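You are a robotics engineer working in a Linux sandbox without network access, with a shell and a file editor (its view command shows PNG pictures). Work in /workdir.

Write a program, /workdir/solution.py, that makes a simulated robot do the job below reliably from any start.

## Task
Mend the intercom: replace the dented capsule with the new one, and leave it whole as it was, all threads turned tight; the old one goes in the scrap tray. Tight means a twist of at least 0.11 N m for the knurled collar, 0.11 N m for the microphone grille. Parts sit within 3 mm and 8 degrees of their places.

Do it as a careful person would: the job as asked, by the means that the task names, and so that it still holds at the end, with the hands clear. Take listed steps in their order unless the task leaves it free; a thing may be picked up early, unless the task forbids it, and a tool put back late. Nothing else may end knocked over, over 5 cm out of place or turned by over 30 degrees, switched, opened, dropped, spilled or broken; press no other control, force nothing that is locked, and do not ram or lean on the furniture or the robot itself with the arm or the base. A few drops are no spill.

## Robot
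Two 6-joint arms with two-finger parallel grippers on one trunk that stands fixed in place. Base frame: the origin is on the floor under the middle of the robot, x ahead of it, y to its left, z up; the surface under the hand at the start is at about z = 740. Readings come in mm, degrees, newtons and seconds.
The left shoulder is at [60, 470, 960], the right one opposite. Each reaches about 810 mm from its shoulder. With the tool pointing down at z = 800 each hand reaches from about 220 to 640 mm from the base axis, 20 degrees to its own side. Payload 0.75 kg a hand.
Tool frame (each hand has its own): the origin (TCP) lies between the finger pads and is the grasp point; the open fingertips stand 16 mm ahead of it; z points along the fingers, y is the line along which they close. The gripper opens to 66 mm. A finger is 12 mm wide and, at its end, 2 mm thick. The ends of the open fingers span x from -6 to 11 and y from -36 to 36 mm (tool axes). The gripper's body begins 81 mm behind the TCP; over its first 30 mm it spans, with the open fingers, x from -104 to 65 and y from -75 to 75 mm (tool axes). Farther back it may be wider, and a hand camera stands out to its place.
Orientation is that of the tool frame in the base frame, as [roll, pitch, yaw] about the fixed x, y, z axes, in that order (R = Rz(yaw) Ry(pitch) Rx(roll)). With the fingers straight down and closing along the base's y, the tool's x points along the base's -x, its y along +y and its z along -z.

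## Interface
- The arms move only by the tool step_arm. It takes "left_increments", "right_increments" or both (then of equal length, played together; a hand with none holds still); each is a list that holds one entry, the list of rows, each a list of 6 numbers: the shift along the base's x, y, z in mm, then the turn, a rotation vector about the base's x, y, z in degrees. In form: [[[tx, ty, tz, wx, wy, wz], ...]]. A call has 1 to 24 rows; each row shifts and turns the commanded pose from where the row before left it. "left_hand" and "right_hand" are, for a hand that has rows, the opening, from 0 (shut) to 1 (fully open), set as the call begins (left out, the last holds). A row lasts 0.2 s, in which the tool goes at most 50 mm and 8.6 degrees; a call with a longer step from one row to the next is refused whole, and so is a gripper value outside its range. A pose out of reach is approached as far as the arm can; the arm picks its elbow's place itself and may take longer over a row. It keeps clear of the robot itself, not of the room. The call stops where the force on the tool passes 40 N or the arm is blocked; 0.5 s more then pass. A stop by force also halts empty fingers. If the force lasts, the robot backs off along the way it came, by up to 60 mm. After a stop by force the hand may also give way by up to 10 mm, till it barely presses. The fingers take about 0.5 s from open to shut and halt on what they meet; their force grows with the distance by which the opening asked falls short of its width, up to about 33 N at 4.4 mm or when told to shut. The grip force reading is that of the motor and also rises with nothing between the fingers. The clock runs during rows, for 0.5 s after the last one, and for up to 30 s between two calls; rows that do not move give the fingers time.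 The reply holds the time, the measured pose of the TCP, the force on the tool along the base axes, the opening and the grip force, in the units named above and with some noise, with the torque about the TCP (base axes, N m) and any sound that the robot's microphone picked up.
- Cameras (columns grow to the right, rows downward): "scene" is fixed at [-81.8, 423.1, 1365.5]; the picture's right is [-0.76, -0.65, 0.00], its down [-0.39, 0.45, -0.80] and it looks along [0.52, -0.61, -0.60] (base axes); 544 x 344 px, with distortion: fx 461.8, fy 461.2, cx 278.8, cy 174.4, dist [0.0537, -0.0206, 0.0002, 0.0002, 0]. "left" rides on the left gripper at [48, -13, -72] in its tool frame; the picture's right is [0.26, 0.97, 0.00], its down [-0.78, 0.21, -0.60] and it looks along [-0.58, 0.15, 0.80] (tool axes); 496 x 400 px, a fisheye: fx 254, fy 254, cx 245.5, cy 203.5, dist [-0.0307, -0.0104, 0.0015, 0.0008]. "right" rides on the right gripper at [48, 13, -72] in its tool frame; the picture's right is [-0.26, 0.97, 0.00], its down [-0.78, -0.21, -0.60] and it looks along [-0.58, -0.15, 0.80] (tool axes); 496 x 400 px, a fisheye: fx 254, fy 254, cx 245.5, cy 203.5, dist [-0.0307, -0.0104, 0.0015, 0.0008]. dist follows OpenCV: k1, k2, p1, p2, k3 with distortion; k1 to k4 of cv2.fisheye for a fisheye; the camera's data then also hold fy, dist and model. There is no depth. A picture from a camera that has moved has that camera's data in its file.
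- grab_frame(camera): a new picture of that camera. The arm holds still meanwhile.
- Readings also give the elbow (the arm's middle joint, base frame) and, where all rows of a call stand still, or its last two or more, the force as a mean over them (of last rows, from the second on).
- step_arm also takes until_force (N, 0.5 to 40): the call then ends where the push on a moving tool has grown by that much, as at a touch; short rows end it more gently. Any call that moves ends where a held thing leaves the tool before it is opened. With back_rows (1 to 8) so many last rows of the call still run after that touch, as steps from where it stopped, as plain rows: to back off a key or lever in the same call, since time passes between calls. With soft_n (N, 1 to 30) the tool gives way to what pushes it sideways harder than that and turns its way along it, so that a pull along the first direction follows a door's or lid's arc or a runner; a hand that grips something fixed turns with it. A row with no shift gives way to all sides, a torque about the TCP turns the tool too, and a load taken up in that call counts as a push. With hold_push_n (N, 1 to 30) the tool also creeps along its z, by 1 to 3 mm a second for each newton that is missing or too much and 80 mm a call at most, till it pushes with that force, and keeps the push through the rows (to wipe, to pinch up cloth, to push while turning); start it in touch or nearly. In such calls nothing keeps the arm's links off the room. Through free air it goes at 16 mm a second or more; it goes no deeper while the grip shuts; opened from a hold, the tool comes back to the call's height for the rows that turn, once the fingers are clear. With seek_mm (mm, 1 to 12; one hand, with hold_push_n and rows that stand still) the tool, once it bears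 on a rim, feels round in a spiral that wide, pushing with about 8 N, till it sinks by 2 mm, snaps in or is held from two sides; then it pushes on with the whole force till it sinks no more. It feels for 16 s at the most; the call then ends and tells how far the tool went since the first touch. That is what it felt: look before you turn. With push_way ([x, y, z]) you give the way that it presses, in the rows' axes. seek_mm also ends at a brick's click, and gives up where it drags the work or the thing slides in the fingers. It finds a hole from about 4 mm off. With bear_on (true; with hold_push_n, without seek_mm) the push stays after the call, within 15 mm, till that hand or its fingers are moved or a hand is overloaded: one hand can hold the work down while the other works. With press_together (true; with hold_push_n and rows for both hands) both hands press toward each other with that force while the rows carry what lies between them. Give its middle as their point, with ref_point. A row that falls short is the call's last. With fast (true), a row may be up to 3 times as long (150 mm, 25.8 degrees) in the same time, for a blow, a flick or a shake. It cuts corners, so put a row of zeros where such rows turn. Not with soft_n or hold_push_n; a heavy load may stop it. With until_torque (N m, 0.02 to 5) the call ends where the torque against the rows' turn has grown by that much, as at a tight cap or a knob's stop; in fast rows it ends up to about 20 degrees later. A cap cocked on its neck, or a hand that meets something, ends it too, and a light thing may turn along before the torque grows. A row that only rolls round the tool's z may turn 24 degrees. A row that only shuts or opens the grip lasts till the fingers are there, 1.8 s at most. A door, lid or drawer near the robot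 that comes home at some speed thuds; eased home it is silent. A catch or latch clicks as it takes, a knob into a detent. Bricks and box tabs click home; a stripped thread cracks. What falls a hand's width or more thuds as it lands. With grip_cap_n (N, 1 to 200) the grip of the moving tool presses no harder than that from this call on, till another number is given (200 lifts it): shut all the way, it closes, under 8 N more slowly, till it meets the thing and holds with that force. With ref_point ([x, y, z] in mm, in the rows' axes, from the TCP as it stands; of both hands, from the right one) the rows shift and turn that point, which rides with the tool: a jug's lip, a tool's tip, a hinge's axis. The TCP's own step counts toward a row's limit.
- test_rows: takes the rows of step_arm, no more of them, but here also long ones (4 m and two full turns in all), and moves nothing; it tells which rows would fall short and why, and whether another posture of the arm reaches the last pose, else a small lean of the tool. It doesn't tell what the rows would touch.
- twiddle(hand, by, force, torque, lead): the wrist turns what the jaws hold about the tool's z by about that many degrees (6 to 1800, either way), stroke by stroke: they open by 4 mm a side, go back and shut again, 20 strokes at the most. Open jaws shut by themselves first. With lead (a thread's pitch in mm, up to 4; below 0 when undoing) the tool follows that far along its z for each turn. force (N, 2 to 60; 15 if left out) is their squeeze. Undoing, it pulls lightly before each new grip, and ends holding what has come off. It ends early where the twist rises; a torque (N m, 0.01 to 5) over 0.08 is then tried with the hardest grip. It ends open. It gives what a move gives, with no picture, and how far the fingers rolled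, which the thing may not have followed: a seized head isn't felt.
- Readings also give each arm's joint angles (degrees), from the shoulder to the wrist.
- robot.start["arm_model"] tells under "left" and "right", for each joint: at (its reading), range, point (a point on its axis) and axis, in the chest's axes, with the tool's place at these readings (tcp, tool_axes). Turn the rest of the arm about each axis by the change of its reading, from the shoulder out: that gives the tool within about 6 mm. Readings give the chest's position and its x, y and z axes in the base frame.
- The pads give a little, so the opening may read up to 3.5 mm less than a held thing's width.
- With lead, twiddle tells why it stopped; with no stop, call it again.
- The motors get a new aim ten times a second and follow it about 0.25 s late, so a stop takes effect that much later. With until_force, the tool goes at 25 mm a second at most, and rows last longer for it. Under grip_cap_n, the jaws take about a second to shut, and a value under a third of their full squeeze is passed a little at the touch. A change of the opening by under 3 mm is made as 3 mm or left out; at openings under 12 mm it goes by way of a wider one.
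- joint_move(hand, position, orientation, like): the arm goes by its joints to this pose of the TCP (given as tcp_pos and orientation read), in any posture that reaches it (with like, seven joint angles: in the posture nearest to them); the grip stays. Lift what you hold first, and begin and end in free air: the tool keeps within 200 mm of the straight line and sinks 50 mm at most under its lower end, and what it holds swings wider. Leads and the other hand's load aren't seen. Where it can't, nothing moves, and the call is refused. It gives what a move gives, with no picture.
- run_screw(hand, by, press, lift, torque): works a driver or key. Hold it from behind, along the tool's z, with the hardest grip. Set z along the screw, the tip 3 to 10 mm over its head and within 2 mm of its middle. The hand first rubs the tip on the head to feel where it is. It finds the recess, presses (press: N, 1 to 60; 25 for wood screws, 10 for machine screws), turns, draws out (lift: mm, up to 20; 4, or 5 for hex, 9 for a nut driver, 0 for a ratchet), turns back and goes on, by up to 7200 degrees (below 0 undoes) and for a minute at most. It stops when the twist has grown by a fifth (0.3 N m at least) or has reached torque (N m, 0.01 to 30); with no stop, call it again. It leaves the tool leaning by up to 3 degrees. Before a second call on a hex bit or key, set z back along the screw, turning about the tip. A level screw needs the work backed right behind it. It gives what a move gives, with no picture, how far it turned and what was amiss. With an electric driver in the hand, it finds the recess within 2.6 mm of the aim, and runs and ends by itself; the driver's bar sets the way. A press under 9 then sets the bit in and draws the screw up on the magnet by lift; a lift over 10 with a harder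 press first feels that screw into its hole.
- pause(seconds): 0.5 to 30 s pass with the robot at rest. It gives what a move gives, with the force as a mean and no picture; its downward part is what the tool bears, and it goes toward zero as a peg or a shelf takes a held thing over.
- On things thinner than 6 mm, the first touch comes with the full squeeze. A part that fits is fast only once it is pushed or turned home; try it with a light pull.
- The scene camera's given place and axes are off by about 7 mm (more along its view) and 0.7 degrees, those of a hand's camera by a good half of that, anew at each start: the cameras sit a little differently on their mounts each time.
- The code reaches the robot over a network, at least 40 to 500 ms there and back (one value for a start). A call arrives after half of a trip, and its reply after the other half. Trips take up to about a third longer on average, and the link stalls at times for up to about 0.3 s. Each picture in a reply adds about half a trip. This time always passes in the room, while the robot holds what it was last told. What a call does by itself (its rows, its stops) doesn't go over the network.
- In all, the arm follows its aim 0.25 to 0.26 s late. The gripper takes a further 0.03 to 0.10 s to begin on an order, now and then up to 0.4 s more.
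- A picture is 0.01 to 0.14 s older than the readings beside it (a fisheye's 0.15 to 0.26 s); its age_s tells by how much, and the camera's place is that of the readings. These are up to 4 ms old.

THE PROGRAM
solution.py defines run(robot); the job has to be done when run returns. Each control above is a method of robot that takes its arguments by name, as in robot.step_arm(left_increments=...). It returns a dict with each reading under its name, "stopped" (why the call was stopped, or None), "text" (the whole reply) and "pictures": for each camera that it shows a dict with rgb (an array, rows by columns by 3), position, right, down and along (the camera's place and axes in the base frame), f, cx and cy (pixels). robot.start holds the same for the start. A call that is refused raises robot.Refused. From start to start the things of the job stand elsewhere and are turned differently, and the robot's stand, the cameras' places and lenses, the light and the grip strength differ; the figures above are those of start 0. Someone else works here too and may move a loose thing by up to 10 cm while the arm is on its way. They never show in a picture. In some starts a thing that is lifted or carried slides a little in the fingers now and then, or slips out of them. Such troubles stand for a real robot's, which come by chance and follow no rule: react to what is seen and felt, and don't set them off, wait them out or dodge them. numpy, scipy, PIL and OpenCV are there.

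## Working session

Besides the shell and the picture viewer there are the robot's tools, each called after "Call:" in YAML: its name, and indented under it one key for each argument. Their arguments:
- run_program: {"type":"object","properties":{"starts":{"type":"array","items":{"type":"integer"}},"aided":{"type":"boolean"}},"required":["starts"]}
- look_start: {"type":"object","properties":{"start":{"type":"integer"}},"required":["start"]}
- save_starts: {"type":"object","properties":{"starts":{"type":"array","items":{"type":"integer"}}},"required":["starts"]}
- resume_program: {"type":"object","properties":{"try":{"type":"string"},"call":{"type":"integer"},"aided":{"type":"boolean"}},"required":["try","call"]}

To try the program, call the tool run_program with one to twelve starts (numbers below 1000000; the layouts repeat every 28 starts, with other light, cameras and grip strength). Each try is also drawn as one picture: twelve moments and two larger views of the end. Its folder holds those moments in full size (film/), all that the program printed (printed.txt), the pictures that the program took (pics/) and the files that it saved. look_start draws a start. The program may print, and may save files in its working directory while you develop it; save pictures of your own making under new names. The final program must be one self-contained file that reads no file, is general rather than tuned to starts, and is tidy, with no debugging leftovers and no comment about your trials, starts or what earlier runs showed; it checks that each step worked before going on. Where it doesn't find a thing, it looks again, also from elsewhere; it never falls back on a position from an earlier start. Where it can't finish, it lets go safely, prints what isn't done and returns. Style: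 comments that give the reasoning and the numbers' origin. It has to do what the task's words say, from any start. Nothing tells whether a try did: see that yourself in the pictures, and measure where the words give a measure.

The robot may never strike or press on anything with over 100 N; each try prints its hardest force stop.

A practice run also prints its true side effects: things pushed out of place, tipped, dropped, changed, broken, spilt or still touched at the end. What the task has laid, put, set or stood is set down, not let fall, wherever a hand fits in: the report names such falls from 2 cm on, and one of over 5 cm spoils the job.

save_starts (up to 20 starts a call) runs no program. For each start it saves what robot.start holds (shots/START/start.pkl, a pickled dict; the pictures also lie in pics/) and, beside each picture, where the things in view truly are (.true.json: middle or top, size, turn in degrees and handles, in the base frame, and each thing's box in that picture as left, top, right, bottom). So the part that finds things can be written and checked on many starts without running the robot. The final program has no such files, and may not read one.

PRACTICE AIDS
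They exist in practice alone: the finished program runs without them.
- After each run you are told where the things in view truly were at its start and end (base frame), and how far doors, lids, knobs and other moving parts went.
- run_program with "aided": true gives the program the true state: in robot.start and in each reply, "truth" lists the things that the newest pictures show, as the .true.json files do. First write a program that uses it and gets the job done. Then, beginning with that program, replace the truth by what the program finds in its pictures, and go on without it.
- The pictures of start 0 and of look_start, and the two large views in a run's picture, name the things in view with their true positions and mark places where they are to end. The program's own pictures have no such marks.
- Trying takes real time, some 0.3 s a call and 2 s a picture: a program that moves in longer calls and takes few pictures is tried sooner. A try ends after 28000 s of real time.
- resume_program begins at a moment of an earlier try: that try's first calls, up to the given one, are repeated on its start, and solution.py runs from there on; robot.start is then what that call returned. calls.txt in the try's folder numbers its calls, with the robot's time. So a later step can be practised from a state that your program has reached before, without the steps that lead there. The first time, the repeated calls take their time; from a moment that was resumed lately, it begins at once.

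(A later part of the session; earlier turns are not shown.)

```bash
cd /workdir && cat dev/p60_job.py
```

```text
# ---------------------------------------------------------------- the job

TABLE = 740.        # the table's height as the task gives it; the microphone's foot then tells it better
WORK = 562.         # the farthest from the shoulder at which an upright tool can rise over the microphone
NECK = 50.          # the height at which the stand itself is taken
TIGHT = 0.17        # N m over the running twist: 0.11 is asked, and the wrist's friction varies by 0.03


class Job(Hand):
    """The steps of the repair."""

    def __init__(self, robot):
        super().__init__(robot)
        self.views = self.home = None       # the survey's pictures; the microphone's own place and turn
        self.turned = {}                    # degrees by which each threaded part has been screwed on

    def survey(self):
        """Finds the microphone, measures the arm against it, and maps the table."""
        arm, robot = self.arm, self.arm.robot
        arm.mount.calibrate([(robot.start['pictures']['right'], OPEN)])
        left = Arm(robot, 'left')
        left.sync()
        left.go([260, 420, 1070], DOWN)     # out of the way, above everything
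        arm.sync()
        arm.grip(OPEN)
        views, found, stack = [], [], BARE + [(GRILLE, GRILLE.seat)]
        # From 270 mm up, the first three pictures cover the table; the others are for a second try.
        for count, place in enumerate(((370, -400), (370, -170), (310, 10), (430, -250), (280, -250), (250, 0))):
            arm.go([*place, TABLE + 270], DOWN)
            views.append(arm.look())
            found += [body for body in find_mic(views[-1], stack, TABLE) if body.match > 0.7]
            if found and count >= 2:
                break
        else:
            raise Trouble('the microphone is nowhere to be seen')
        self.foot = max(found, key=lambda body: body.match).foot
        self.look_down(self.foot, 200)
        arm.measure_slack()
        self.measure_lean()
        self.map_table(views)
        self.home = self.foot, self.button()

    def measure_lean(self):
        """The microphone stands upright, so what lean it seems to have is the tool's."""
        arm = self.arm
        for height, radius in ((200, 30), (160, 8), (150, 3)):
            view = self.look_down(self.foot, height)
            seen = self.see(view, self.mic(), radius, 3.)
            fix, p = swing(seen.axis, UP), view.tool[1]
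            arm.tilt = turn(UP * arm.bearing(p)).T @ turn_of(fix @ arm.lean(p))
            self.foot = p + fix @ (seen.foot - p)

    def map_table(self, views):
        """Places the survey pictures anew, now that the lean is known, and finds the flat things."""
        arm, errors, weights = self.arm, [], []
        views = [arm.placed(view) for view in views]
        # The bearing at which they show the microphone tells how far the tool is turned about the vertical.
        for view in views:
            seen, p = search(view, self.mic(), 25, tilt=1), view.tool[1]
            if seen.match > 0.6:
                errors.append(wrap(heading(self.foot - p) - heading(view.on_plane(view.project(seen.foot), self.foot) - p)))
                weights.append(norm(flat(self.foot - p)) ** 2)
        arm.tilt = turn_of(turn(UP * np.dot(errors, weights) / (sum(weights) + 60 ** 2)) @ turn(arm.tilt))
        self.views = [arm.placed(view) for view in views]
        self.table = Table(self.views, self.foot)
        self.tray = find_slab(self.views, 'red', (120, 90), self.table.z + 12)[1:]

    def button(self):
        """The bearing of the stand's button, which tells how the stand is turned."""
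        for yaw in (0, 120, -120):
            view = self.look_down(self.foot, 160, yaw)
            bearing = button_bearing(view, self.see_mic(view, 15).foot)
            if bearing is not None:
                return bearing
        raise Trouble('the button of the microphone is not to be seen')

    def find_new(self):
        """The new capsule is on its green board or beside it. It gets righted before anything is opened."""
        if NEW not in self.loose:
            self.locate(NEW, find_slab(self.views, 'green', (80, 80), self.table.z + 8)[1])
        for _ in range(5):
            if angle(self.loose[NEW].axis, UP) < 30:
                return
            self.pick(NEW)
            self.set_down()
            self.loose[NEW] = self.see(self.look_down(self.loose[NEW].middle, 110), self.loose[NEW], 20, 5.)
        raise Trouble('the new capsule does not stay upright')

    # ------------------------------------------------------------ at the microphone

    def close_on_mic(self, height, x, R, backs):
        return self.close_in(self.mic(), height, x, R, lambda view, _, radius: self.see_mic(view, radius), backs)

    def drag(self, goal, degrees=0.):
        """Slides and turns the closed microphone, held by its neck: that is too low to tip it, and loosens nothing."""
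        arm = self.arm
        far = max(self.foot, goal, key=lambda p: norm(p - arm.shoulder))
        poses = [(lean, pose(arm.bearing(far), -lean)) for lean in range(0, 41, 5)]
        _, _, R = self.choose([(lean, far + NECK * UP - PAD * R[:, 2], R) for lean, R in poses], OPEN, STAND)
        arm.grip(OPEN)
        self.close_on_mic(NECK + 0., 3, R, (110, 70, 35, 0))
        arm.grip(0, 6)
        arm.grip(0)
        arm.go(arm.p + flat(goal - self.foot), turn(UP * np.clip(degrees, -90, 90)) @ arm.R, pace=3, spin=4, learn=0.)
        self.foot = flat(goal) + UP * self.foot[2]
        arm.relax()
        arm.grip(OPEN)
        arm.go(arm.p - 100 * arm.R[:, 2], pace=8)
        self.see_mic(self.look_down(self.foot, 170), 20)

    def draw_near(self):
        """Brings a microphone that stands too far out within reach; it is put back in the end."""
        for _ in range(3):
            out = flat(self.foot - self.arm.shoulder)
            if norm(out) < WORK:
                return
            self.drag(self.foot - unit(out) * (norm(out) - WORK + 12))
        raise Trouble('the microphone stays out of reach')

    def put_back(self):
        for _ in range(4):
            turned = wrap(self.home[1] - self.button())
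            if norm(flat(self.home[0] - self.foot)) < 15 and abs(turned) < 12:
                return
            self.drag(self.home[0], turned)
        raise Trouble('the microphone does not stay where it stood')

    def grasp(self, part, roll=0., near=False, up=0.):
        """Takes hold of a part on the stand, up mm over its seat, with the last joint at this angle."""
        arm = self.arm
        arm.grip(part.opening)
        if near:
            arm.roll(roll - arm.q[5])
        mic = self.close_on_mic(part.seat + up + part.grip, part.x, pose(arm.bearing(self.foot) - roll),
                                (0,) if near else (max(50, part.height - part.grip + 30), 12, 0))
        stack = [(OLD, 0), (RING, RING.seat - OLD.seat)] if part is OLD else part
        self.shut(part, Body(stack, mic.at(part.seat + up)))

    def lift_off(self):
        """Lifts the held part clear if it is free.

        Friction in the joints hides the microphone's weight, so the picture has to tell whether
        the hand has risen from the stand or taken it along.
        """
        arm, start, foot, on = self.arm, self.arm.p, self.foot, self.on
        arm.go(start + 11 * UP, pace=2, learn=0.)
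        for degrees in (-12, 12):       # a twist frees what only binds by friction
            arm.rock(degrees * UP, arm.aim[0] + arm.aim[1] @ self.held.foot)
        self.check_grip()
        self.on = [part for part in on if part not in dict(self.held.stack)]
        view = arm.look()
        others = [self.held.moved(*view.tool)]
        seen = max((search(view, self.mic().moved(np.eye(3), share * (arm.p - start)), 3, tilt=2, others=others)
                    for share in (0, 0.5, 1)), key=lambda body: body.support)
        self.note = arm.p[2] - start[2], seen.foot[2] - foot[2], seen.support
        if (arm.p - start)[2] - (seen.foot - foot)[2] < 3.5:
            self.on = on
            arm.go(start, pace=2, learn=0.)
            return False
        arm.go(flat(start) + UP * (foot[2] + self.mic().height + 12 + self.held.foot[2]), pace=5)
        view = arm.look()
        self.check_held(view)
        self.see_mic(view, 4)
        return True

    def unscrew(self, part):
        """Turns it off in strokes. The threads have two turns, so a lift is tried from the third stroke on."""
        arm = self.arm
        for stroke in range(8):
            self.grasp(part, ROLL, stroke > 0)
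            if stroke == 0:
                # The stand alone holds only about 0.2 N m on the mat; pressing on it adds to that.
                q = arm.q
                for load in (10, 18, 26):
                    arm.push(-load * UP, np.r_[q[:5], arm.q[5]])
                    arm.roll(-60)
                    if self.twist(4) > -0.14:
                        break
                arm.push(0 * UP, np.r_[q[:5], arm.q[5]])
            arm.roll(-ROLL - arm.q[5])
            if stroke >= 2 and self.lift_off():
                return
            self.let_go(0)
        raise Trouble(f'the {part.name} does not come off')

    def pull(self):
        """Works the old capsule loose by rocking it under a pull. A pull alone would lift the whole microphone."""
        arm = self.arm
        self.grasp(OLD)
        q = arm.q
        for force, size in ((4, 2), (4, 3), (7, 3), (7, 4), (7, 5)):
            arm.push(force * UP, q)
            axis, pivot, now = arm.R[:, 0], arm.aim[0] - 26 * UP, 0
            for goal in (size, -size) * 3:
                if 'pop' not in arm.heard:
                    arm.rock(axis * (goal - now), pivot)
                    now = goal
            arm.rock(axis * -now, pivot)
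            if 'pop' in arm.heard:
                break
        if not self.lift_off():
            raise Trouble('the dented capsule does not come out')

    def take_off(self, part):
        """The ring comes off on the old capsule, where it keeps its shape and is easy to take again."""
        if part in self.on:
            if part is OLD:
                self.pull()
            elif part is FILTER:
                self.grasp(part)
                if not self.lift_off():
                    raise Trouble('the pop filter does not come off')
            else:
                self.unscrew(part)
        if self.held:
            self.set_down()

    def lower_on(self, part):
        """Centres the held part over the stand by sight and lowers it; gives how far it stays over its seat."""
        arm, top = self.arm, self.mic().height

        def over(height):
            return self.foot + UP * height - R @ self.held.foot

        for gap in (25, 10, 3, 3):
            R = pose(arm.bearing(self.foot), -self.held_lean())
            if gap > 20:
                self.travel(over(top + gap), R)
            else:
                arm.settle(over(top + gap), R, 1.2 if gap > 5 else 0.5, self.held.foot)
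            view = arm.look()
            self.check_held(view)
            self.see_mic(view, 22 if gap > 20 else 3)
        # The tool strays by 2 mm or more on a long way down, so it is centred again just over the close fit.
        if part.entry > top - 2 or not arm.feel(over(part.entry + 3), R, 2.):
            arm.settle(over(part.entry + 3), R, 0.5, self.held.foot)
            arm.feel(over(part.seat - (2.5 if part.shut else 6)), R, 2.)
        return arm.p[2] - over(part.seat)[2]

    def press_home(self):
        """Presses harder step by step till the capsule snaps in. The robot itself stops at 40 N."""
        arm, q = self.arm, self.arm.q
        for force in range(10, 35, 4):
            if arm.push(-force * UP, q) or 'snap' in arm.heard:
                break
        arm.relax()
        # Without the sound, a light pull has to tell.
        return 'snap' in arm.heard or not self.lift_off()

    def put_on(self, part):
        """Sets a part on the stand and looks whether it sits in its place."""
        arm = self.arm
        if part not in self.on:
            if part is RING and not self.held and RING not in self.loose:
                self.pick(RING, OLD)
            else:
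                self.fetch(part)
            for _ in range(4):
                short = self.lower_on(part)
                if short < 5.5:
                    break
                arm.go(arm.p + UP * (self.mic().height + 12 - part.seat - short), pace=5, learn=0.)
            else:
                raise Trouble(f'the {part.name} does not go on')
            self.on.append(part)
        elif part is NEW:
            self.grasp(part)
        if part is NEW and not self.press_home():
            raise Trouble('the new capsule does not snap in')
        for _ in range(3):
            if self.held:
                self.let_go()
            up = self.seat_gap(part)
            # Threaded parts rest 2.5 mm high, on the start of their thread.
            if up < (5 if part in (COLLAR, GRILLE) else 2.5):
                return
            self.grasp(part, up=up)
            arm.feel(arm.p - UP * (up + 3), arm.R)
        raise Trouble(f'the {part.name} does not sit in its place')

    def seat_gap(self, part):
        view = self.look_down(self.foot, self.mic().height + 30)
        self.see_mic(view, 6)
        up = self.sitting(view, part)
        if up is None:
            self.on.remove(part)
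            self.loose[part] = self.on_table(Body(part, self.foot))
            raise Lost(part)
        return up

    def twist(self, count):
        """The torque against tightening, as a mean: one reading has a noise of 0.025 N m."""
        readings = [self.arm.torque[2]]
        for _ in range(count - 1):
            self.arm.send([self.arm.aim])
            readings.append(self.arm.torque[2])
        return float(np.mean(readings))

    def tighten(self, part):
        """Screws it down in steps, reading the twist after each. Once seated, it rises by 0.004 N m a degree."""
        arm, running = self.arm, []
        for stroke in range(7):
            self.grasp(part, -ROLL, stroke > 0)
            arm.push(-10 * UP)      # keeps the stand from turning along
            step = 15.
            while arm.q[5] < ROLL:
                arm.roll(step)
                self.turned[part] += step
                self.check_grip()
                base = min(np.median(running or [0.05]), 0.1)
                twist = self.twist(1)
                if twist > base + 0.06:
                    twist = self.twist(6)
                else:
                    running.append(twist)
                if twist > base + TIGHT:
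                    self.let_go()
                    return
                step = float(np.clip((base + TIGHT - twist) / 0.008, 4, 15))
            self.let_go(0)
        raise Trouble(f'the {part.name} does not get tight')

    def screw_on(self, part):
        """A thread that gets tight in under half of its two turns has gone on cocked."""
        if part not in self.on or part not in self.turned:
            self.turned[part] = 0.
        self.put_on(part)
        self.tighten(part)
        if self.turned[part] < 360:
            self.take_off(part)
            raise Trouble(f'the {part.name} went on cocked')

    # ------------------------------------------------------------ the scrap tray

    def over_tray(self):
        """A pose that sets the held capsule on the tray's floor, 4 mm thick. The hand leans out to reach."""
        (middle, yaw), options = self.tray, []
        for offset in ((x, y, -8) for x in (-20, 0, 20) for y in (-10, 0, 10)):
            for lean in range(0, -56, -5):
                for off in (-30, -15, 0, 15, 30):
                    R = pose(self.arm.bearing(middle) + off, lean)
                    hanging = self.held.moved(R, 0 * UP)
                    p = middle + turn(UP * yaw) @ offset - flat(hanging.middle) - UP * hanging.lowest()
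                    options.append((1.5 * norm(offset[:2]) - lean + abs(off) / 5, p, R))
        return self.choose(options, OLD.opening)[1:]

    def see_tray(self, view):
        share, *tray = find_slab([view], 'red', (120, 90), self.table.z + 12)
        self.note = 'tray', share, tray[0] - self.tray[0]
        if share > 0.4:     # it scores about 0.9 in plain view, the button or a drawing under 0.2
            self.tray = tray
        return share > 0.4

    def in_tray(self, point):
        return bool((np.abs((point - self.tray[0]) @ turn(UP * self.tray[1]))[:2] < (55, 40)).all())

    def scrap(self):
        if not any(self.see_tray(self.look_down(self.tray[0] + [x, y, 0], 220))
                   for x, y in ((0, 0), (0, -120), (0, 120), (-120, 0))):
            raise Trouble('the scrap tray is nowhere to be seen')
        if not self.held:
            if self.in_tray(self.loose[OLD].middle):
                return
            self.pick(OLD)
        # A leaning tool is read differently, so the tray is measured once more from that pose.
        p, R = self.over_tray()
        self.travel(p - 70 * R[:, 2] + 30 * UP, R)
        if not self.see_tray(self.arm.look()):
            raise Trouble('the scrap tray is not where it was')
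        self.lower_at(*self.over_tray(), 16)
        self.loose[OLD] = self.let_go(60)
        found = find(self.arm.look(), OLD, self.table.z + 4, self.in_tray)
        self.note = 'scrapped', *[x for b in found[:1] for x in (b.middle, b.match)]
        if not found or found[0].match < MATCH:
            raise Trouble('the dented capsule is not to be seen in the tray')

    # ------------------------------------------------------------ the whole

    def steps(self):
        return ([('survey the table', self.survey), ('find the new capsule', self.find_new),
                 ('bring the microphone within reach', self.draw_near)]
                + [(f'take off the {part.name}', partial(self.take_off, part)) for part in (GRILLE, FILTER, COLLAR, OLD)]
                + [(f'put on the {part.name}', partial(self.screw_on if part in (COLLAR, GRILLE) else self.put_on, part))
                   for part in (NEW, RING, COLLAR, FILTER, GRILLE)]
                + [('put the microphone back', self.put_back), ('scrap the dented capsule', self.scrap)])

    def clear(self):
        """Lets go of what is fast on the stand, and lifts the hand over everything."""
        arm = self.arm
        arm.relax()
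        if self.held and self.held.stack[0][0] in self.on:
            self.let_go(0)
        elif self.held and (arm.width < 14 or 'left the tool' in arm.heard):
            self.drop()
        if not self.held and arm.width < 30:
            arm.grip(45)
        arm.go(flat(arm.p) + UP * max(arm.p[2], self.safe_height()), pace=6, learn=0.)

    def find_again(self):
        """Finds the microphone; if someone has moved it, its new place is the one to leave it in."""
        for offset in ((0, 0), (0, -110), (0, 110), (-110, 0), (110, 0)):
            view = self.look_down(self.foot + [*offset, 0], 210)
            found = [body for body in find_mic(view, self.mic().stack, self.table.z) if body.match > 0.6]
            if found:
                foot, self.foot = self.foot, max(found, key=lambda body: body.match).foot
                if norm(self.foot - foot) > 20:
                    self.home = self.foot, self.button()
                return
        raise Trouble('the microphone is nowhere to be seen')

    def take_stock(self):
        """After a mishap, looks where everything is."""
        self.clear()
        self.find_again()
        if self.held:
            return
        view = self.look_down(self.foot, 140)
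        self.see_mic(view, 15)
        for part, body in list(self.loose.items()):
            if any(part in layer for layer in STACKING[len(self.on):][:1]) and self.sitting(view, part) is not None:
                self.on += [shape for shape, _ in self.loose.pop(part).stack]
                continue
            try:
                self.loose[part] = self.see(self.look_down(body.middle, 120), body, 20, 3.)
            except Lost:
                self.locate(part, body.middle)

    def attempt(self, step):
        """Each step starts from whatever state it finds, so it can be tried again after a mishap."""
        for tries_left in reversed(range(6)):
            try:
                if tries_left < 5 and self.table:
                    self.take_stock()
                return step()
            except Trouble as trouble:
                if not tries_left:
                    raise
                print(f'Trying again, since {trouble}.')
```

```bash
cd /workdir && cat dev/p10_view.py dev/p15_mount.py dev/p40_scene.py
```

```text
# ---------------------------------------------------------------- pictures

# Hue (degrees) and range of strength of each colour, measured in the plane of log(R/G) and log(B/G)
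# with the grey mat as its origin. That takes out the light, the shadows and the camera's cast.
COLOURS = {'blue': (122, 0.22, 1), 'green': (-150, 0.22, 1), 'red': (-3, 0.7, 2), 'orange': (-37, 0.75, 2),
           'brown': (-52, 0.5, 1), 'brass': (-74, 0.45, 1), 'yellow': (-80, 1.1, 2)}


class View:
    """A picture with its lens. R and t place the camera in the frame that is worked in."""

    def __init__(self, picture, R=None, t=None, grey=0.):
        self.rgb = np.asarray(picture['rgb'], np.float32)
        self.smooth = cv2.GaussianBlur(self.rgb, (0, 0), 0.6)
        log = np.log(self.smooth + 6)
        self.tint = (np.dstack([log[..., 0] - log[..., 1], log[..., 2] - log[..., 1], log.mean(2)]) - grey).astype(np.float32)
        self.maps = {}
        self.f = np.array([picture['f'], picture.get('fy', picture['f'])], float)
        self.c = np.array([picture['cx'], picture['cy']], float)
        self.k = np.asarray(picture.get('dist', np.zeros(5)), float)
        self.fisheye = picture.get('model') == 'fisheye'
        if R is None:
            axes = np.array([picture['right'], picture['down'], picture['along']], float).T
            R, t = Rotation.from_matrix(axes).as_matrix(), picture['position']
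        self.R, self.t = R, np.array(t, float)
        self.hidden, self.slopes = np.zeros(self.rgb.shape[:2], bool), None
        if self.fisheye:
            # The lens's image circle ends about 255 px from the centre.
            v, u = np.indices(self.hidden.shape)
            self.hidden = np.hypot(u - self.c[0], v - self.c[1]) > 250

    def bend(self, r):
        """The lens's radial factor (the scene lens's tangential terms are below 0.1 px)."""
        k, s = self.k, r * r
        if self.fisheye:
            return 1 + s * (k[0] + s * (k[1] + s * (k[2] + s * k[3])))
        s = np.minimum(s, 1.5)
        return 1 + s * (k[0] + s * (k[1] + s * k[4]))

    def project(self, points):
        p = (np.asarray(points, float) - self.t) @ self.R
        side = np.hypot(p[..., 0], p[..., 1]) + 1e-9
        r = np.arctan2(side, p[..., 2]) if self.fisheye else side / np.maximum(p[..., 2], 1e-6)
        return self.c + self.f * p[..., :2] * (r * self.bend(r) / side)[..., None]

    def rays(self, pixels):
        p = (np.asarray(pixels, float) - self.c) / self.f
        side = np.hypot(p[..., 0], p[..., 1]) + 1e-9
        r = side
        for _ in range(8):
            r = side / self.bend(r)
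        off = r if self.fisheye else np.arctan(r)
        return np.concatenate([p * (np.sin(off) / side)[..., None], np.cos(off)[..., None]], -1) @ self.R.T

    def on_plane(self, pixels, point, normal=UP):
        """Where the pixels' rays meet a plane."""
        rays = self.rays(pixels)
        return self.t + rays * ((point - self.t) @ normal / (rays @ normal))[..., None]

    def shows(self, pixels, margin=3):
        h, w = self.hidden.shape
        u, v = np.round(np.clip(pixels[..., 0], -1, w)).astype(int), np.round(np.clip(pixels[..., 1], -1, h)).astype(int)
        inside = (u >= margin) & (u < w - margin) & (v >= margin) & (v < h - margin)
        return inside & ~self.hidden[np.clip(v, 0, h - 1), np.clip(u, 0, w - 1)]

    def sample(self, pixels, image=None):
        """The picture's colours at fractional pixels."""
        image = self.smooth if image is None else image
        flat = np.asarray(pixels, np.float32).reshape(-1, 2)
        pad = np.concatenate([flat, np.zeros((-len(flat) % 256 or 256, 2), np.float32)]).reshape(-1, 256, 2)
        out = cv2.remap(image, pad, None, cv2.INTER_LINEAR, borderMode=cv2.BORDER_REPLICATE)
        return out.reshape((-1,) + image.shape[2:])[:len(flat)].reshape(pixels.shape[:-1] + image.shape[2:])

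    def likeness(self, colour):
        """A picture of how much each pixel has this colour, from 0 to 1."""
        if colour not in self.maps:
            u, v, light = np.moveaxis(self.tint, 2, 0)
            if colour == 'black':       # under a quarter of the mat's brightness, which no shadow reaches
                like = np.clip(2 * (-1.0 - light), 0, 1)
            elif colour == 'steel':     # has no colour of its own, but shows against the plain mat
                like = ~self.mat() * np.exp(-0.5 * (np.hypot(u, v) / 0.12) ** 2)
            else:
                hue, low, high = COLOURS[colour]
                off = wrap(np.degrees(np.arctan2(v, u)) - hue)
                like = np.interp(np.hypot(u, v), [low / 2, low, high, 1.3 * high], [0, 1, 1, 0]) * np.exp(-0.5 * (off / 13) ** 2)
            self.maps[colour] = (like * ~self.hidden).astype(np.float32)
        return self.maps[colour]

    def mat(self):
        """The pixels that show the bare mat: the largest stretch of grey without an edge in it."""
        if 'mat' not in self.maps:
            tint = cv2.GaussianBlur(self.tint, (0, 0), 1.0)
            slope = np.sqrt(sum((cv2.Sobel(tint, cv2.CV_32F, *d, ksize=3) ** 2).sum(2) for d in ((1, 0), (0, 1)))) / 8
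            plain = (slope < 0.022) & (np.hypot(tint[..., 0], tint[..., 1]) < 0.14) & (tint[..., 2] > -1.3) & ~self.hidden
            # Grain leaves specks in the mat and gaps in faint edges; both are closed.
            plain = ndimage.binary_opening(ndimage.median_filter(plain, 3), np.ones((5, 5)))
            labels, _ = ndimage.label(plain)
            sizes = np.bincount(labels.ravel(), minlength=2)
            sizes[0] = 0
            self.maps['mat'] = (labels == sizes.argmax()) & plain
        return self.maps['mat']

    def response(self, pixels, normals):
        """How strongly the picture changes along the normals at these pixels, from 0 to 1."""
        if self.slopes is None:
            soft = cv2.GaussianBlur(self.rgb, (0, 0), 1.0)
            gx, gy = (cv2.Sobel(soft, cv2.CV_32F, *d, ksize=3) / 4 / (np.linalg.norm(soft, axis=2, keepdims=True) + 40)
                      for d in ((1, 0), (0, 1)))
            tensor = np.stack([(gx * gx).sum(2), (gx * gy).sum(2), (gy * gy).sum(2)], -1)
            size = tensor[..., 0] + tensor[..., 2]
            # Doubled-angle form: an edge counts for its direction, and texture cancels out.
            self.slopes = (np.stack([tensor[..., 0] - tensor[..., 2], 2 * tensor[..., 1]], -1)
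                           / (size + 0.07 ** 2)[..., None] * ~self.hidden[..., None]).astype(np.float32)
        slope = self.sample(pixels, self.slopes)
        x, y = normals[..., 0], normals[..., 1]
        return np.maximum(slope[..., 0] * (x * x - y * y) + slope[..., 1] * 2 * x * y, 0) ** 2

    def edges(self, pixels, normals, reach, sign=0):
        """Searches each normal for the clearest colour step; gives its offset (px) and contrast.

        sign +1 takes only steps that brighten along the normal, -1 only those that darken.
        """
        steps = np.arange(-reach - 1.5, reach + 1.51, 0.5)
        along = normals[:, ::-1] * [1, -1]
        line = pixels[:, None] + steps[None, :, None] * normals[:, None]
        colour = sum(self.sample(line + k * along[:, None]) for k in (-1, 0, 1)) / 3
        step = colour[:, 4:] - colour[:, :-4]
        size = np.linalg.norm(step, axis=2)
        # Contrast is counted against the local brightness, so that edges in shadow count too.
        contrast = size / (np.linalg.norm(colour[:, 2:-2], axis=2) + 40)
        contrast = contrast * np.where(sign * np.ones(len(pixels))[:, None].T * step.sum(2).T < 0, 0, 1).T
        offsets = steps[2:-2]
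        peak = (size[:, 1:-1] >= size[:, :-2]) & (size[:, 1:-1] > size[:, 2:])
        score = np.sqrt(contrast[:, 1:-1]) * peak * np.exp(-0.5 * (offsets[1:-1] / (0.8 * reach)) ** 2)
        i, best = np.arange(len(pixels)), score.argmax(1) + 1
        before, here, after = size[i, best - 1], size[i, best], size[i, best + 1]
        fine = 0.25 * (before - after) / np.minimum(before - 2 * here + after, -1e-6)
        return offsets[best] + np.clip(fine, -0.5, 0.5), contrast[i, best] * (score.max(1) > 0)


# ---------------------------------------------------------------- the hand cameras

# The right camera's nominal place and axes in the tool frame; the left one is its mirror image.
MOUNT_AT = np.array([48.3, 12.9, -72.])
MOUNT_AXES = np.array([[-0.2559, -0.7758, -0.5768], [0.9667, -0.2052, -0.1528], [0.0002, -0.5967, 0.8025]])
# Three straight edges of each finger (back, end, pad) as the hand's own camera sees them, measured
# in its pictures: two points each, in tool axes, y counted outward from the pad. The finger on the
# camera's side comes first.
FINGER_EDGES = np.array([
    [[[8.16, 2.04, 15.11], [15.07, 17.0, -19.51]],
     [[6.75, -0.04, 15.93], [1.69, -0.14, 15.64]],
     [[-2.47, 0.06, 13.91], [-22.38, 5.5, -40.67]]],
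    [[[8.14, 2.3, 14.75], [15.21, 16.83, -19.69]],
     [[6.77, -0.01, 15.9], [1.71, -0.12, 15.67]],
     [[-2.51, 0.12, 13.83], [-22.6, 5.9, -40.62]]]])


class Mount:
    """Where a hand's camera truly sits on its gripper; its own fingers serve as the gauge."""

    def __init__(self, hand):
        self.side = 1 if hand == 'right' else -1
        self.nominal = np.diag([1, self.side, 1]) @ Rotation.from_matrix(MOUNT_AXES).as_matrix() @ np.diag([self.side, 1, 1])
        self.R, self.t, self.grey = self.nominal, MOUNT_AT * [1, self.side, 1], 0.

    def fingers(self, width):
        """The ends of the six finger edges at this opening."""
        ends = FINGER_EDGES.copy()
        ends[..., 1] = (ends[..., 1] + width / 2) * np.array([1, -1])[:, None, None] * self.side
        return ends

    def finger_lines(self, view, width):
        points, tangents = [], []
        for finger, ends in zip((self.side, -self.side), self.fingers(width)):
            for (a, b), count in zip(ends, (25, 6, 40)):
                points.append(a + (b - a) * np.linspace(0, 1, count)[:, None])
                tangents.append(np.tile(finger * unit(b - a), (count, 1)))
        points = np.concatenate(points)
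        pixels = view.project(points)
        normals = unit(view.project(points + 0.1 * np.concatenate(tangents)) - pixels)[:, ::-1] * [1, -1]
        inward = np.tile(np.repeat([-1, 1, 1], (25, 6, 40)), 2)
        return points, pixels, normals * inward[:, None]

    def calibrate(self, shots):
        """Fits the mount to (picture, opening) pairs; gives the share of the edges that was met."""
        start = MOUNT_AT * [1, self.side, 1]
        views = [(View(picture, self.nominal, start), width) for picture, width in shots]
        view, width = views[0]
        tints = view.tint[~view.hidden]     # the brighter half of the picture is nearly all mat
        self.grey = np.median(tints[tints[:, 2] > np.median(tints[:, 2])], 0)
        points, _, normals = (a[::2] for a in self.finger_lines(view, width))
        grid = np.stack(np.meshgrid(np.arange(-12., 13), np.arange(-12., 13), np.arange(-12., 13, 2)), -1).reshape(-1, 3)
        pixels, light = view.project(points - grid[:, None]), np.log(view.smooth.mean(2) + 10)
        darker = view.sample(pixels - 2.5 * normals, light) - view.sample(pixels + 2.5 * normals, light)
        error = np.r_[grid[np.clip(darker, -0.5, 0.5).mean(1).argmax()], 0, 0, 0]
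        prior = 1 / np.r_[4, 4, 4, 0.3, 0.3, 0.3] ** 2      # the mounts' stated scatter, mm and degrees
        for reach in (5, 3, 2, 2):
            rows, gaps, weights = [], [], []
            for view, width in views:
                view.R, view.t = turn(error[3:]) @ self.nominal, start + error[:3]
                points, pixels, normals = self.finger_lines(view, width)
                gap, contrast = view.edges(pixels, normals, reach, -1)
                moves = list(np.eye(3)) + [np.cross(a, points - view.t) * np.pi / 180 for a in np.eye(3)]
                rows.append(np.stack([((view.project(points - 0.05 * m) - pixels) * normals).sum(1) / 0.05
                                      for m in moves], 1))
                gaps.append(gap)
                weights.append((contrast > 0.25) & view.shows(pixels))
            A, gap, weight = np.concatenate(rows), np.concatenate(gaps), np.concatenate(weights)
            change = np.zeros(6)
            for scale in np.geomspace(0.5 * reach, 0.15 * reach, 5):
                w = 0.5 * weight / (1 + ((gap - A @ change) / scale) ** 2)
                change = np.linalg.solve(A.T @ (A * w[:, None]) + np.diag(prior), A.T @ (w * gap) - prior * error)
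            error = error + change
        self.R, self.t = turn(error[3:]) @ self.nominal, start + error[:3]
        return float(np.mean(weight & (np.abs(gap - A @ change) < 0.6)))

    def view(self, picture, width):
        """The picture in tool axes, with the fingers blanked out."""
        view = View(picture, self.R, self.t, self.grey)
        mask = np.zeros(view.hidden.shape, np.uint8)
        for finger, (back, end, pad) in zip((self.side, -self.side), self.fingers(width)):
            y = finger * width / 2
            corners = np.array([[10, y, 16], end[1], pad[0], pad[1] + 0.55 * (pad[1] - pad[0]),
                                [20, y + finger * 60, -70], [36, y + finger * 30, -45], back[1], back[0]])
            rim = np.concatenate([np.linspace(a, b, 8) for a, b in zip(corners, np.roll(corners, -1, 0))])
            cv2.fillPoly(mask, [np.round(view.project(rim)).astype(np.int32)], 1)
        view.hidden = view.hidden | (cv2.dilate(mask, np.ones((5, 5), np.uint8)) > 0)
        return view


# ---------------------------------------------------------------- the table

CELL = 5.       # mm; the grid covers all of the table that the right hand can reach
GRID = np.stack(np.meshgrid(np.arange(50, 750, CELL), np.arange(-800, 400, CELL), [0.], indexing='ij'), -1)[:, :, 0]
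SLOPE = np.radians(54)      # the leaflet leans back at this angle


def from_above(view, image, z):
    """A picture laid on the grid at height z, and the cells that it shows from steeper than 30 degrees."""
    points = GRID + UP * z
    pixels = view.project(points)
    shown = view.shows(pixels) & (unit(view.t - points)[..., 2] > 0.5)
    return view.sample(pixels, image.astype(np.float32)) * shown, shown


def find_slab(views, colour, size, z):
    """A flat oblong of one colour: the share of it that was seen, its middle and its turn."""
    maps = [from_above(view, view.likeness(colour), z) for view in views]
    votes = sum(np.minimum(4 * like, 2) - shown for like, shown in maps) / np.maximum(sum(m[1] for m in maps), 1)
    offsets = np.stack(np.meshgrid(*[CELL * np.arange(-22, 23)] * 2, [0.], indexing='ij'), -1)[:, :, 0]
    best = (-1, None, 0)
    for yaw in range(0, 180, 6):
        out = (np.abs(offsets @ turn(UP * yaw))[..., :2] - np.array(size) / 2).max(2)
        inside, around = np.clip(0.5 - out / CELL, 0, 1), (out > 5) * (out < 20) * 1.
        # The colour must end at the oblong's edges, which rules out larger things.
        score = (cv2.filter2D(votes, -1, inside) - cv2.filter2D(np.maximum(votes, 0), -1, around)) / inside.sum()
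        best = max(best, (score.max(), GRID.reshape(-1, 3)[score.argmax()] + UP * z, yaw), key=lambda b: b[0])
    return best


def find_mic(view, stack, table):
    """Tries the whole microphone at each large blue patch. The leaflet's drawings of it fit far worse."""
    labels, count = ndimage.label(cv2.GaussianBlur(view.likeness('blue'), (0, 0), 1.5) > 0.4)
    found = []
    for label in range(1, count + 1):
        pixels = np.argwhere(labels == label)[:, ::-1]
        if len(pixels) > 600 and view.rays(pixels)[:, 2].max() < -0.4:
            points = view.on_plane(pixels, UP * (table + 12))
            middle = flat(points.min(0) + points.max(0)) / 2
            found.append(search(view, Body(stack, middle + UP * table), 25, 20, tilt=2))
    return found


def button_bearing(view, foot):
    """Where the red button lies on the stand, as a bearing from the axis; None if it is hidden."""
    a = np.radians(np.arange(0, 360, 1.5))
    points = foot + np.stack([np.c_[r * np.cos(a), r * np.sin(a), 0 * a + 13] for r in np.arange(32, 50, 2.)])
    pixels = view.project(points)
    u, v, _ = np.moveaxis(view.sample(pixels, view.tint), 2, 0)
    red = ((u > 0.45) & (v > -0.3 * u) & view.shows(pixels)).mean(0)
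    if red.sum() < 3:
        return None
    return heading([red @ np.cos(a), red @ np.sin(a)])


class Table:
    """What the survey pictures show: the free mat and the leaflet, the only tall thing near the work."""

    def __init__(self, views, mic):
        self.z = mic[2]
        free, shown = np.any([from_above(view, view.mat(), self.z) for view in views], 0)
        self.free = ndimage.binary_closing(free)
        self.room = CELL * ndimage.distance_transform_edt(self.free)
        self.mat = ndimage.binary_closing(self.free, iterations=14)     # also under the things on it
        # The leaflet's foot is the longest straight edge of the mat beyond the microphone.
        near = (np.linalg.norm(flat(GRID - mic), axis=2) < 400) & ndimage.binary_erosion(shown, iterations=3)
        soft = ndimage.gaussian_filter(self.free * 1., 1)
        cells, slopes = GRID[near] - flat(mic), -np.stack([*np.gradient(soft), 0 * soft], -1)[near]
        best = -1
        for yaw in range(-80, 81):
            normal = turn(UP * yaw)[:, 0]
            weight = np.maximum(slopes @ normal, 0) * (unit(slopes) @ normal > 0.9)
            votes = ndimage.gaussian_filter1d(np.histogram(cells @ normal, np.arange(60, 300, 2), weights=weight)[0], 1.5)
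            if votes.max() > best:
                best, self.back, self.foot = votes.max(), normal, mic + (61 + 2 * votes.argmax()) * normal
        # Its ends may be hidden, so it counts as standing wherever no mat was seen behind that line.
        self.steps, self.side = np.arange(-500, 500, CELL), np.cross(UP, self.back)
        beside = self.at(self.free, self.foot + 25 * self.back + self.steps[:, None] * self.side)
        self.beside = CELL * ndimage.distance_transform_edt(beside)

    def at(self, grid, points):
        index = np.clip(np.round((points - GRID[0, 0])[..., :2] / CELL).astype(int), 0, np.array(grid.shape) - 1)
        return grid[index[..., 0], index[..., 1]]

    def off_leaflet(self, points):
        """How far these points are from the leaflet; below 0 inside it."""
        way = points - self.foot
        face = way[..., 2] * np.cos(SLOPE) - way @ self.back * np.sin(SLOPE)
        beside = np.interp(way @ self.side, self.steps, self.beside)
        return np.where(beside > 20, np.maximum(face, beside - 20), face)
```

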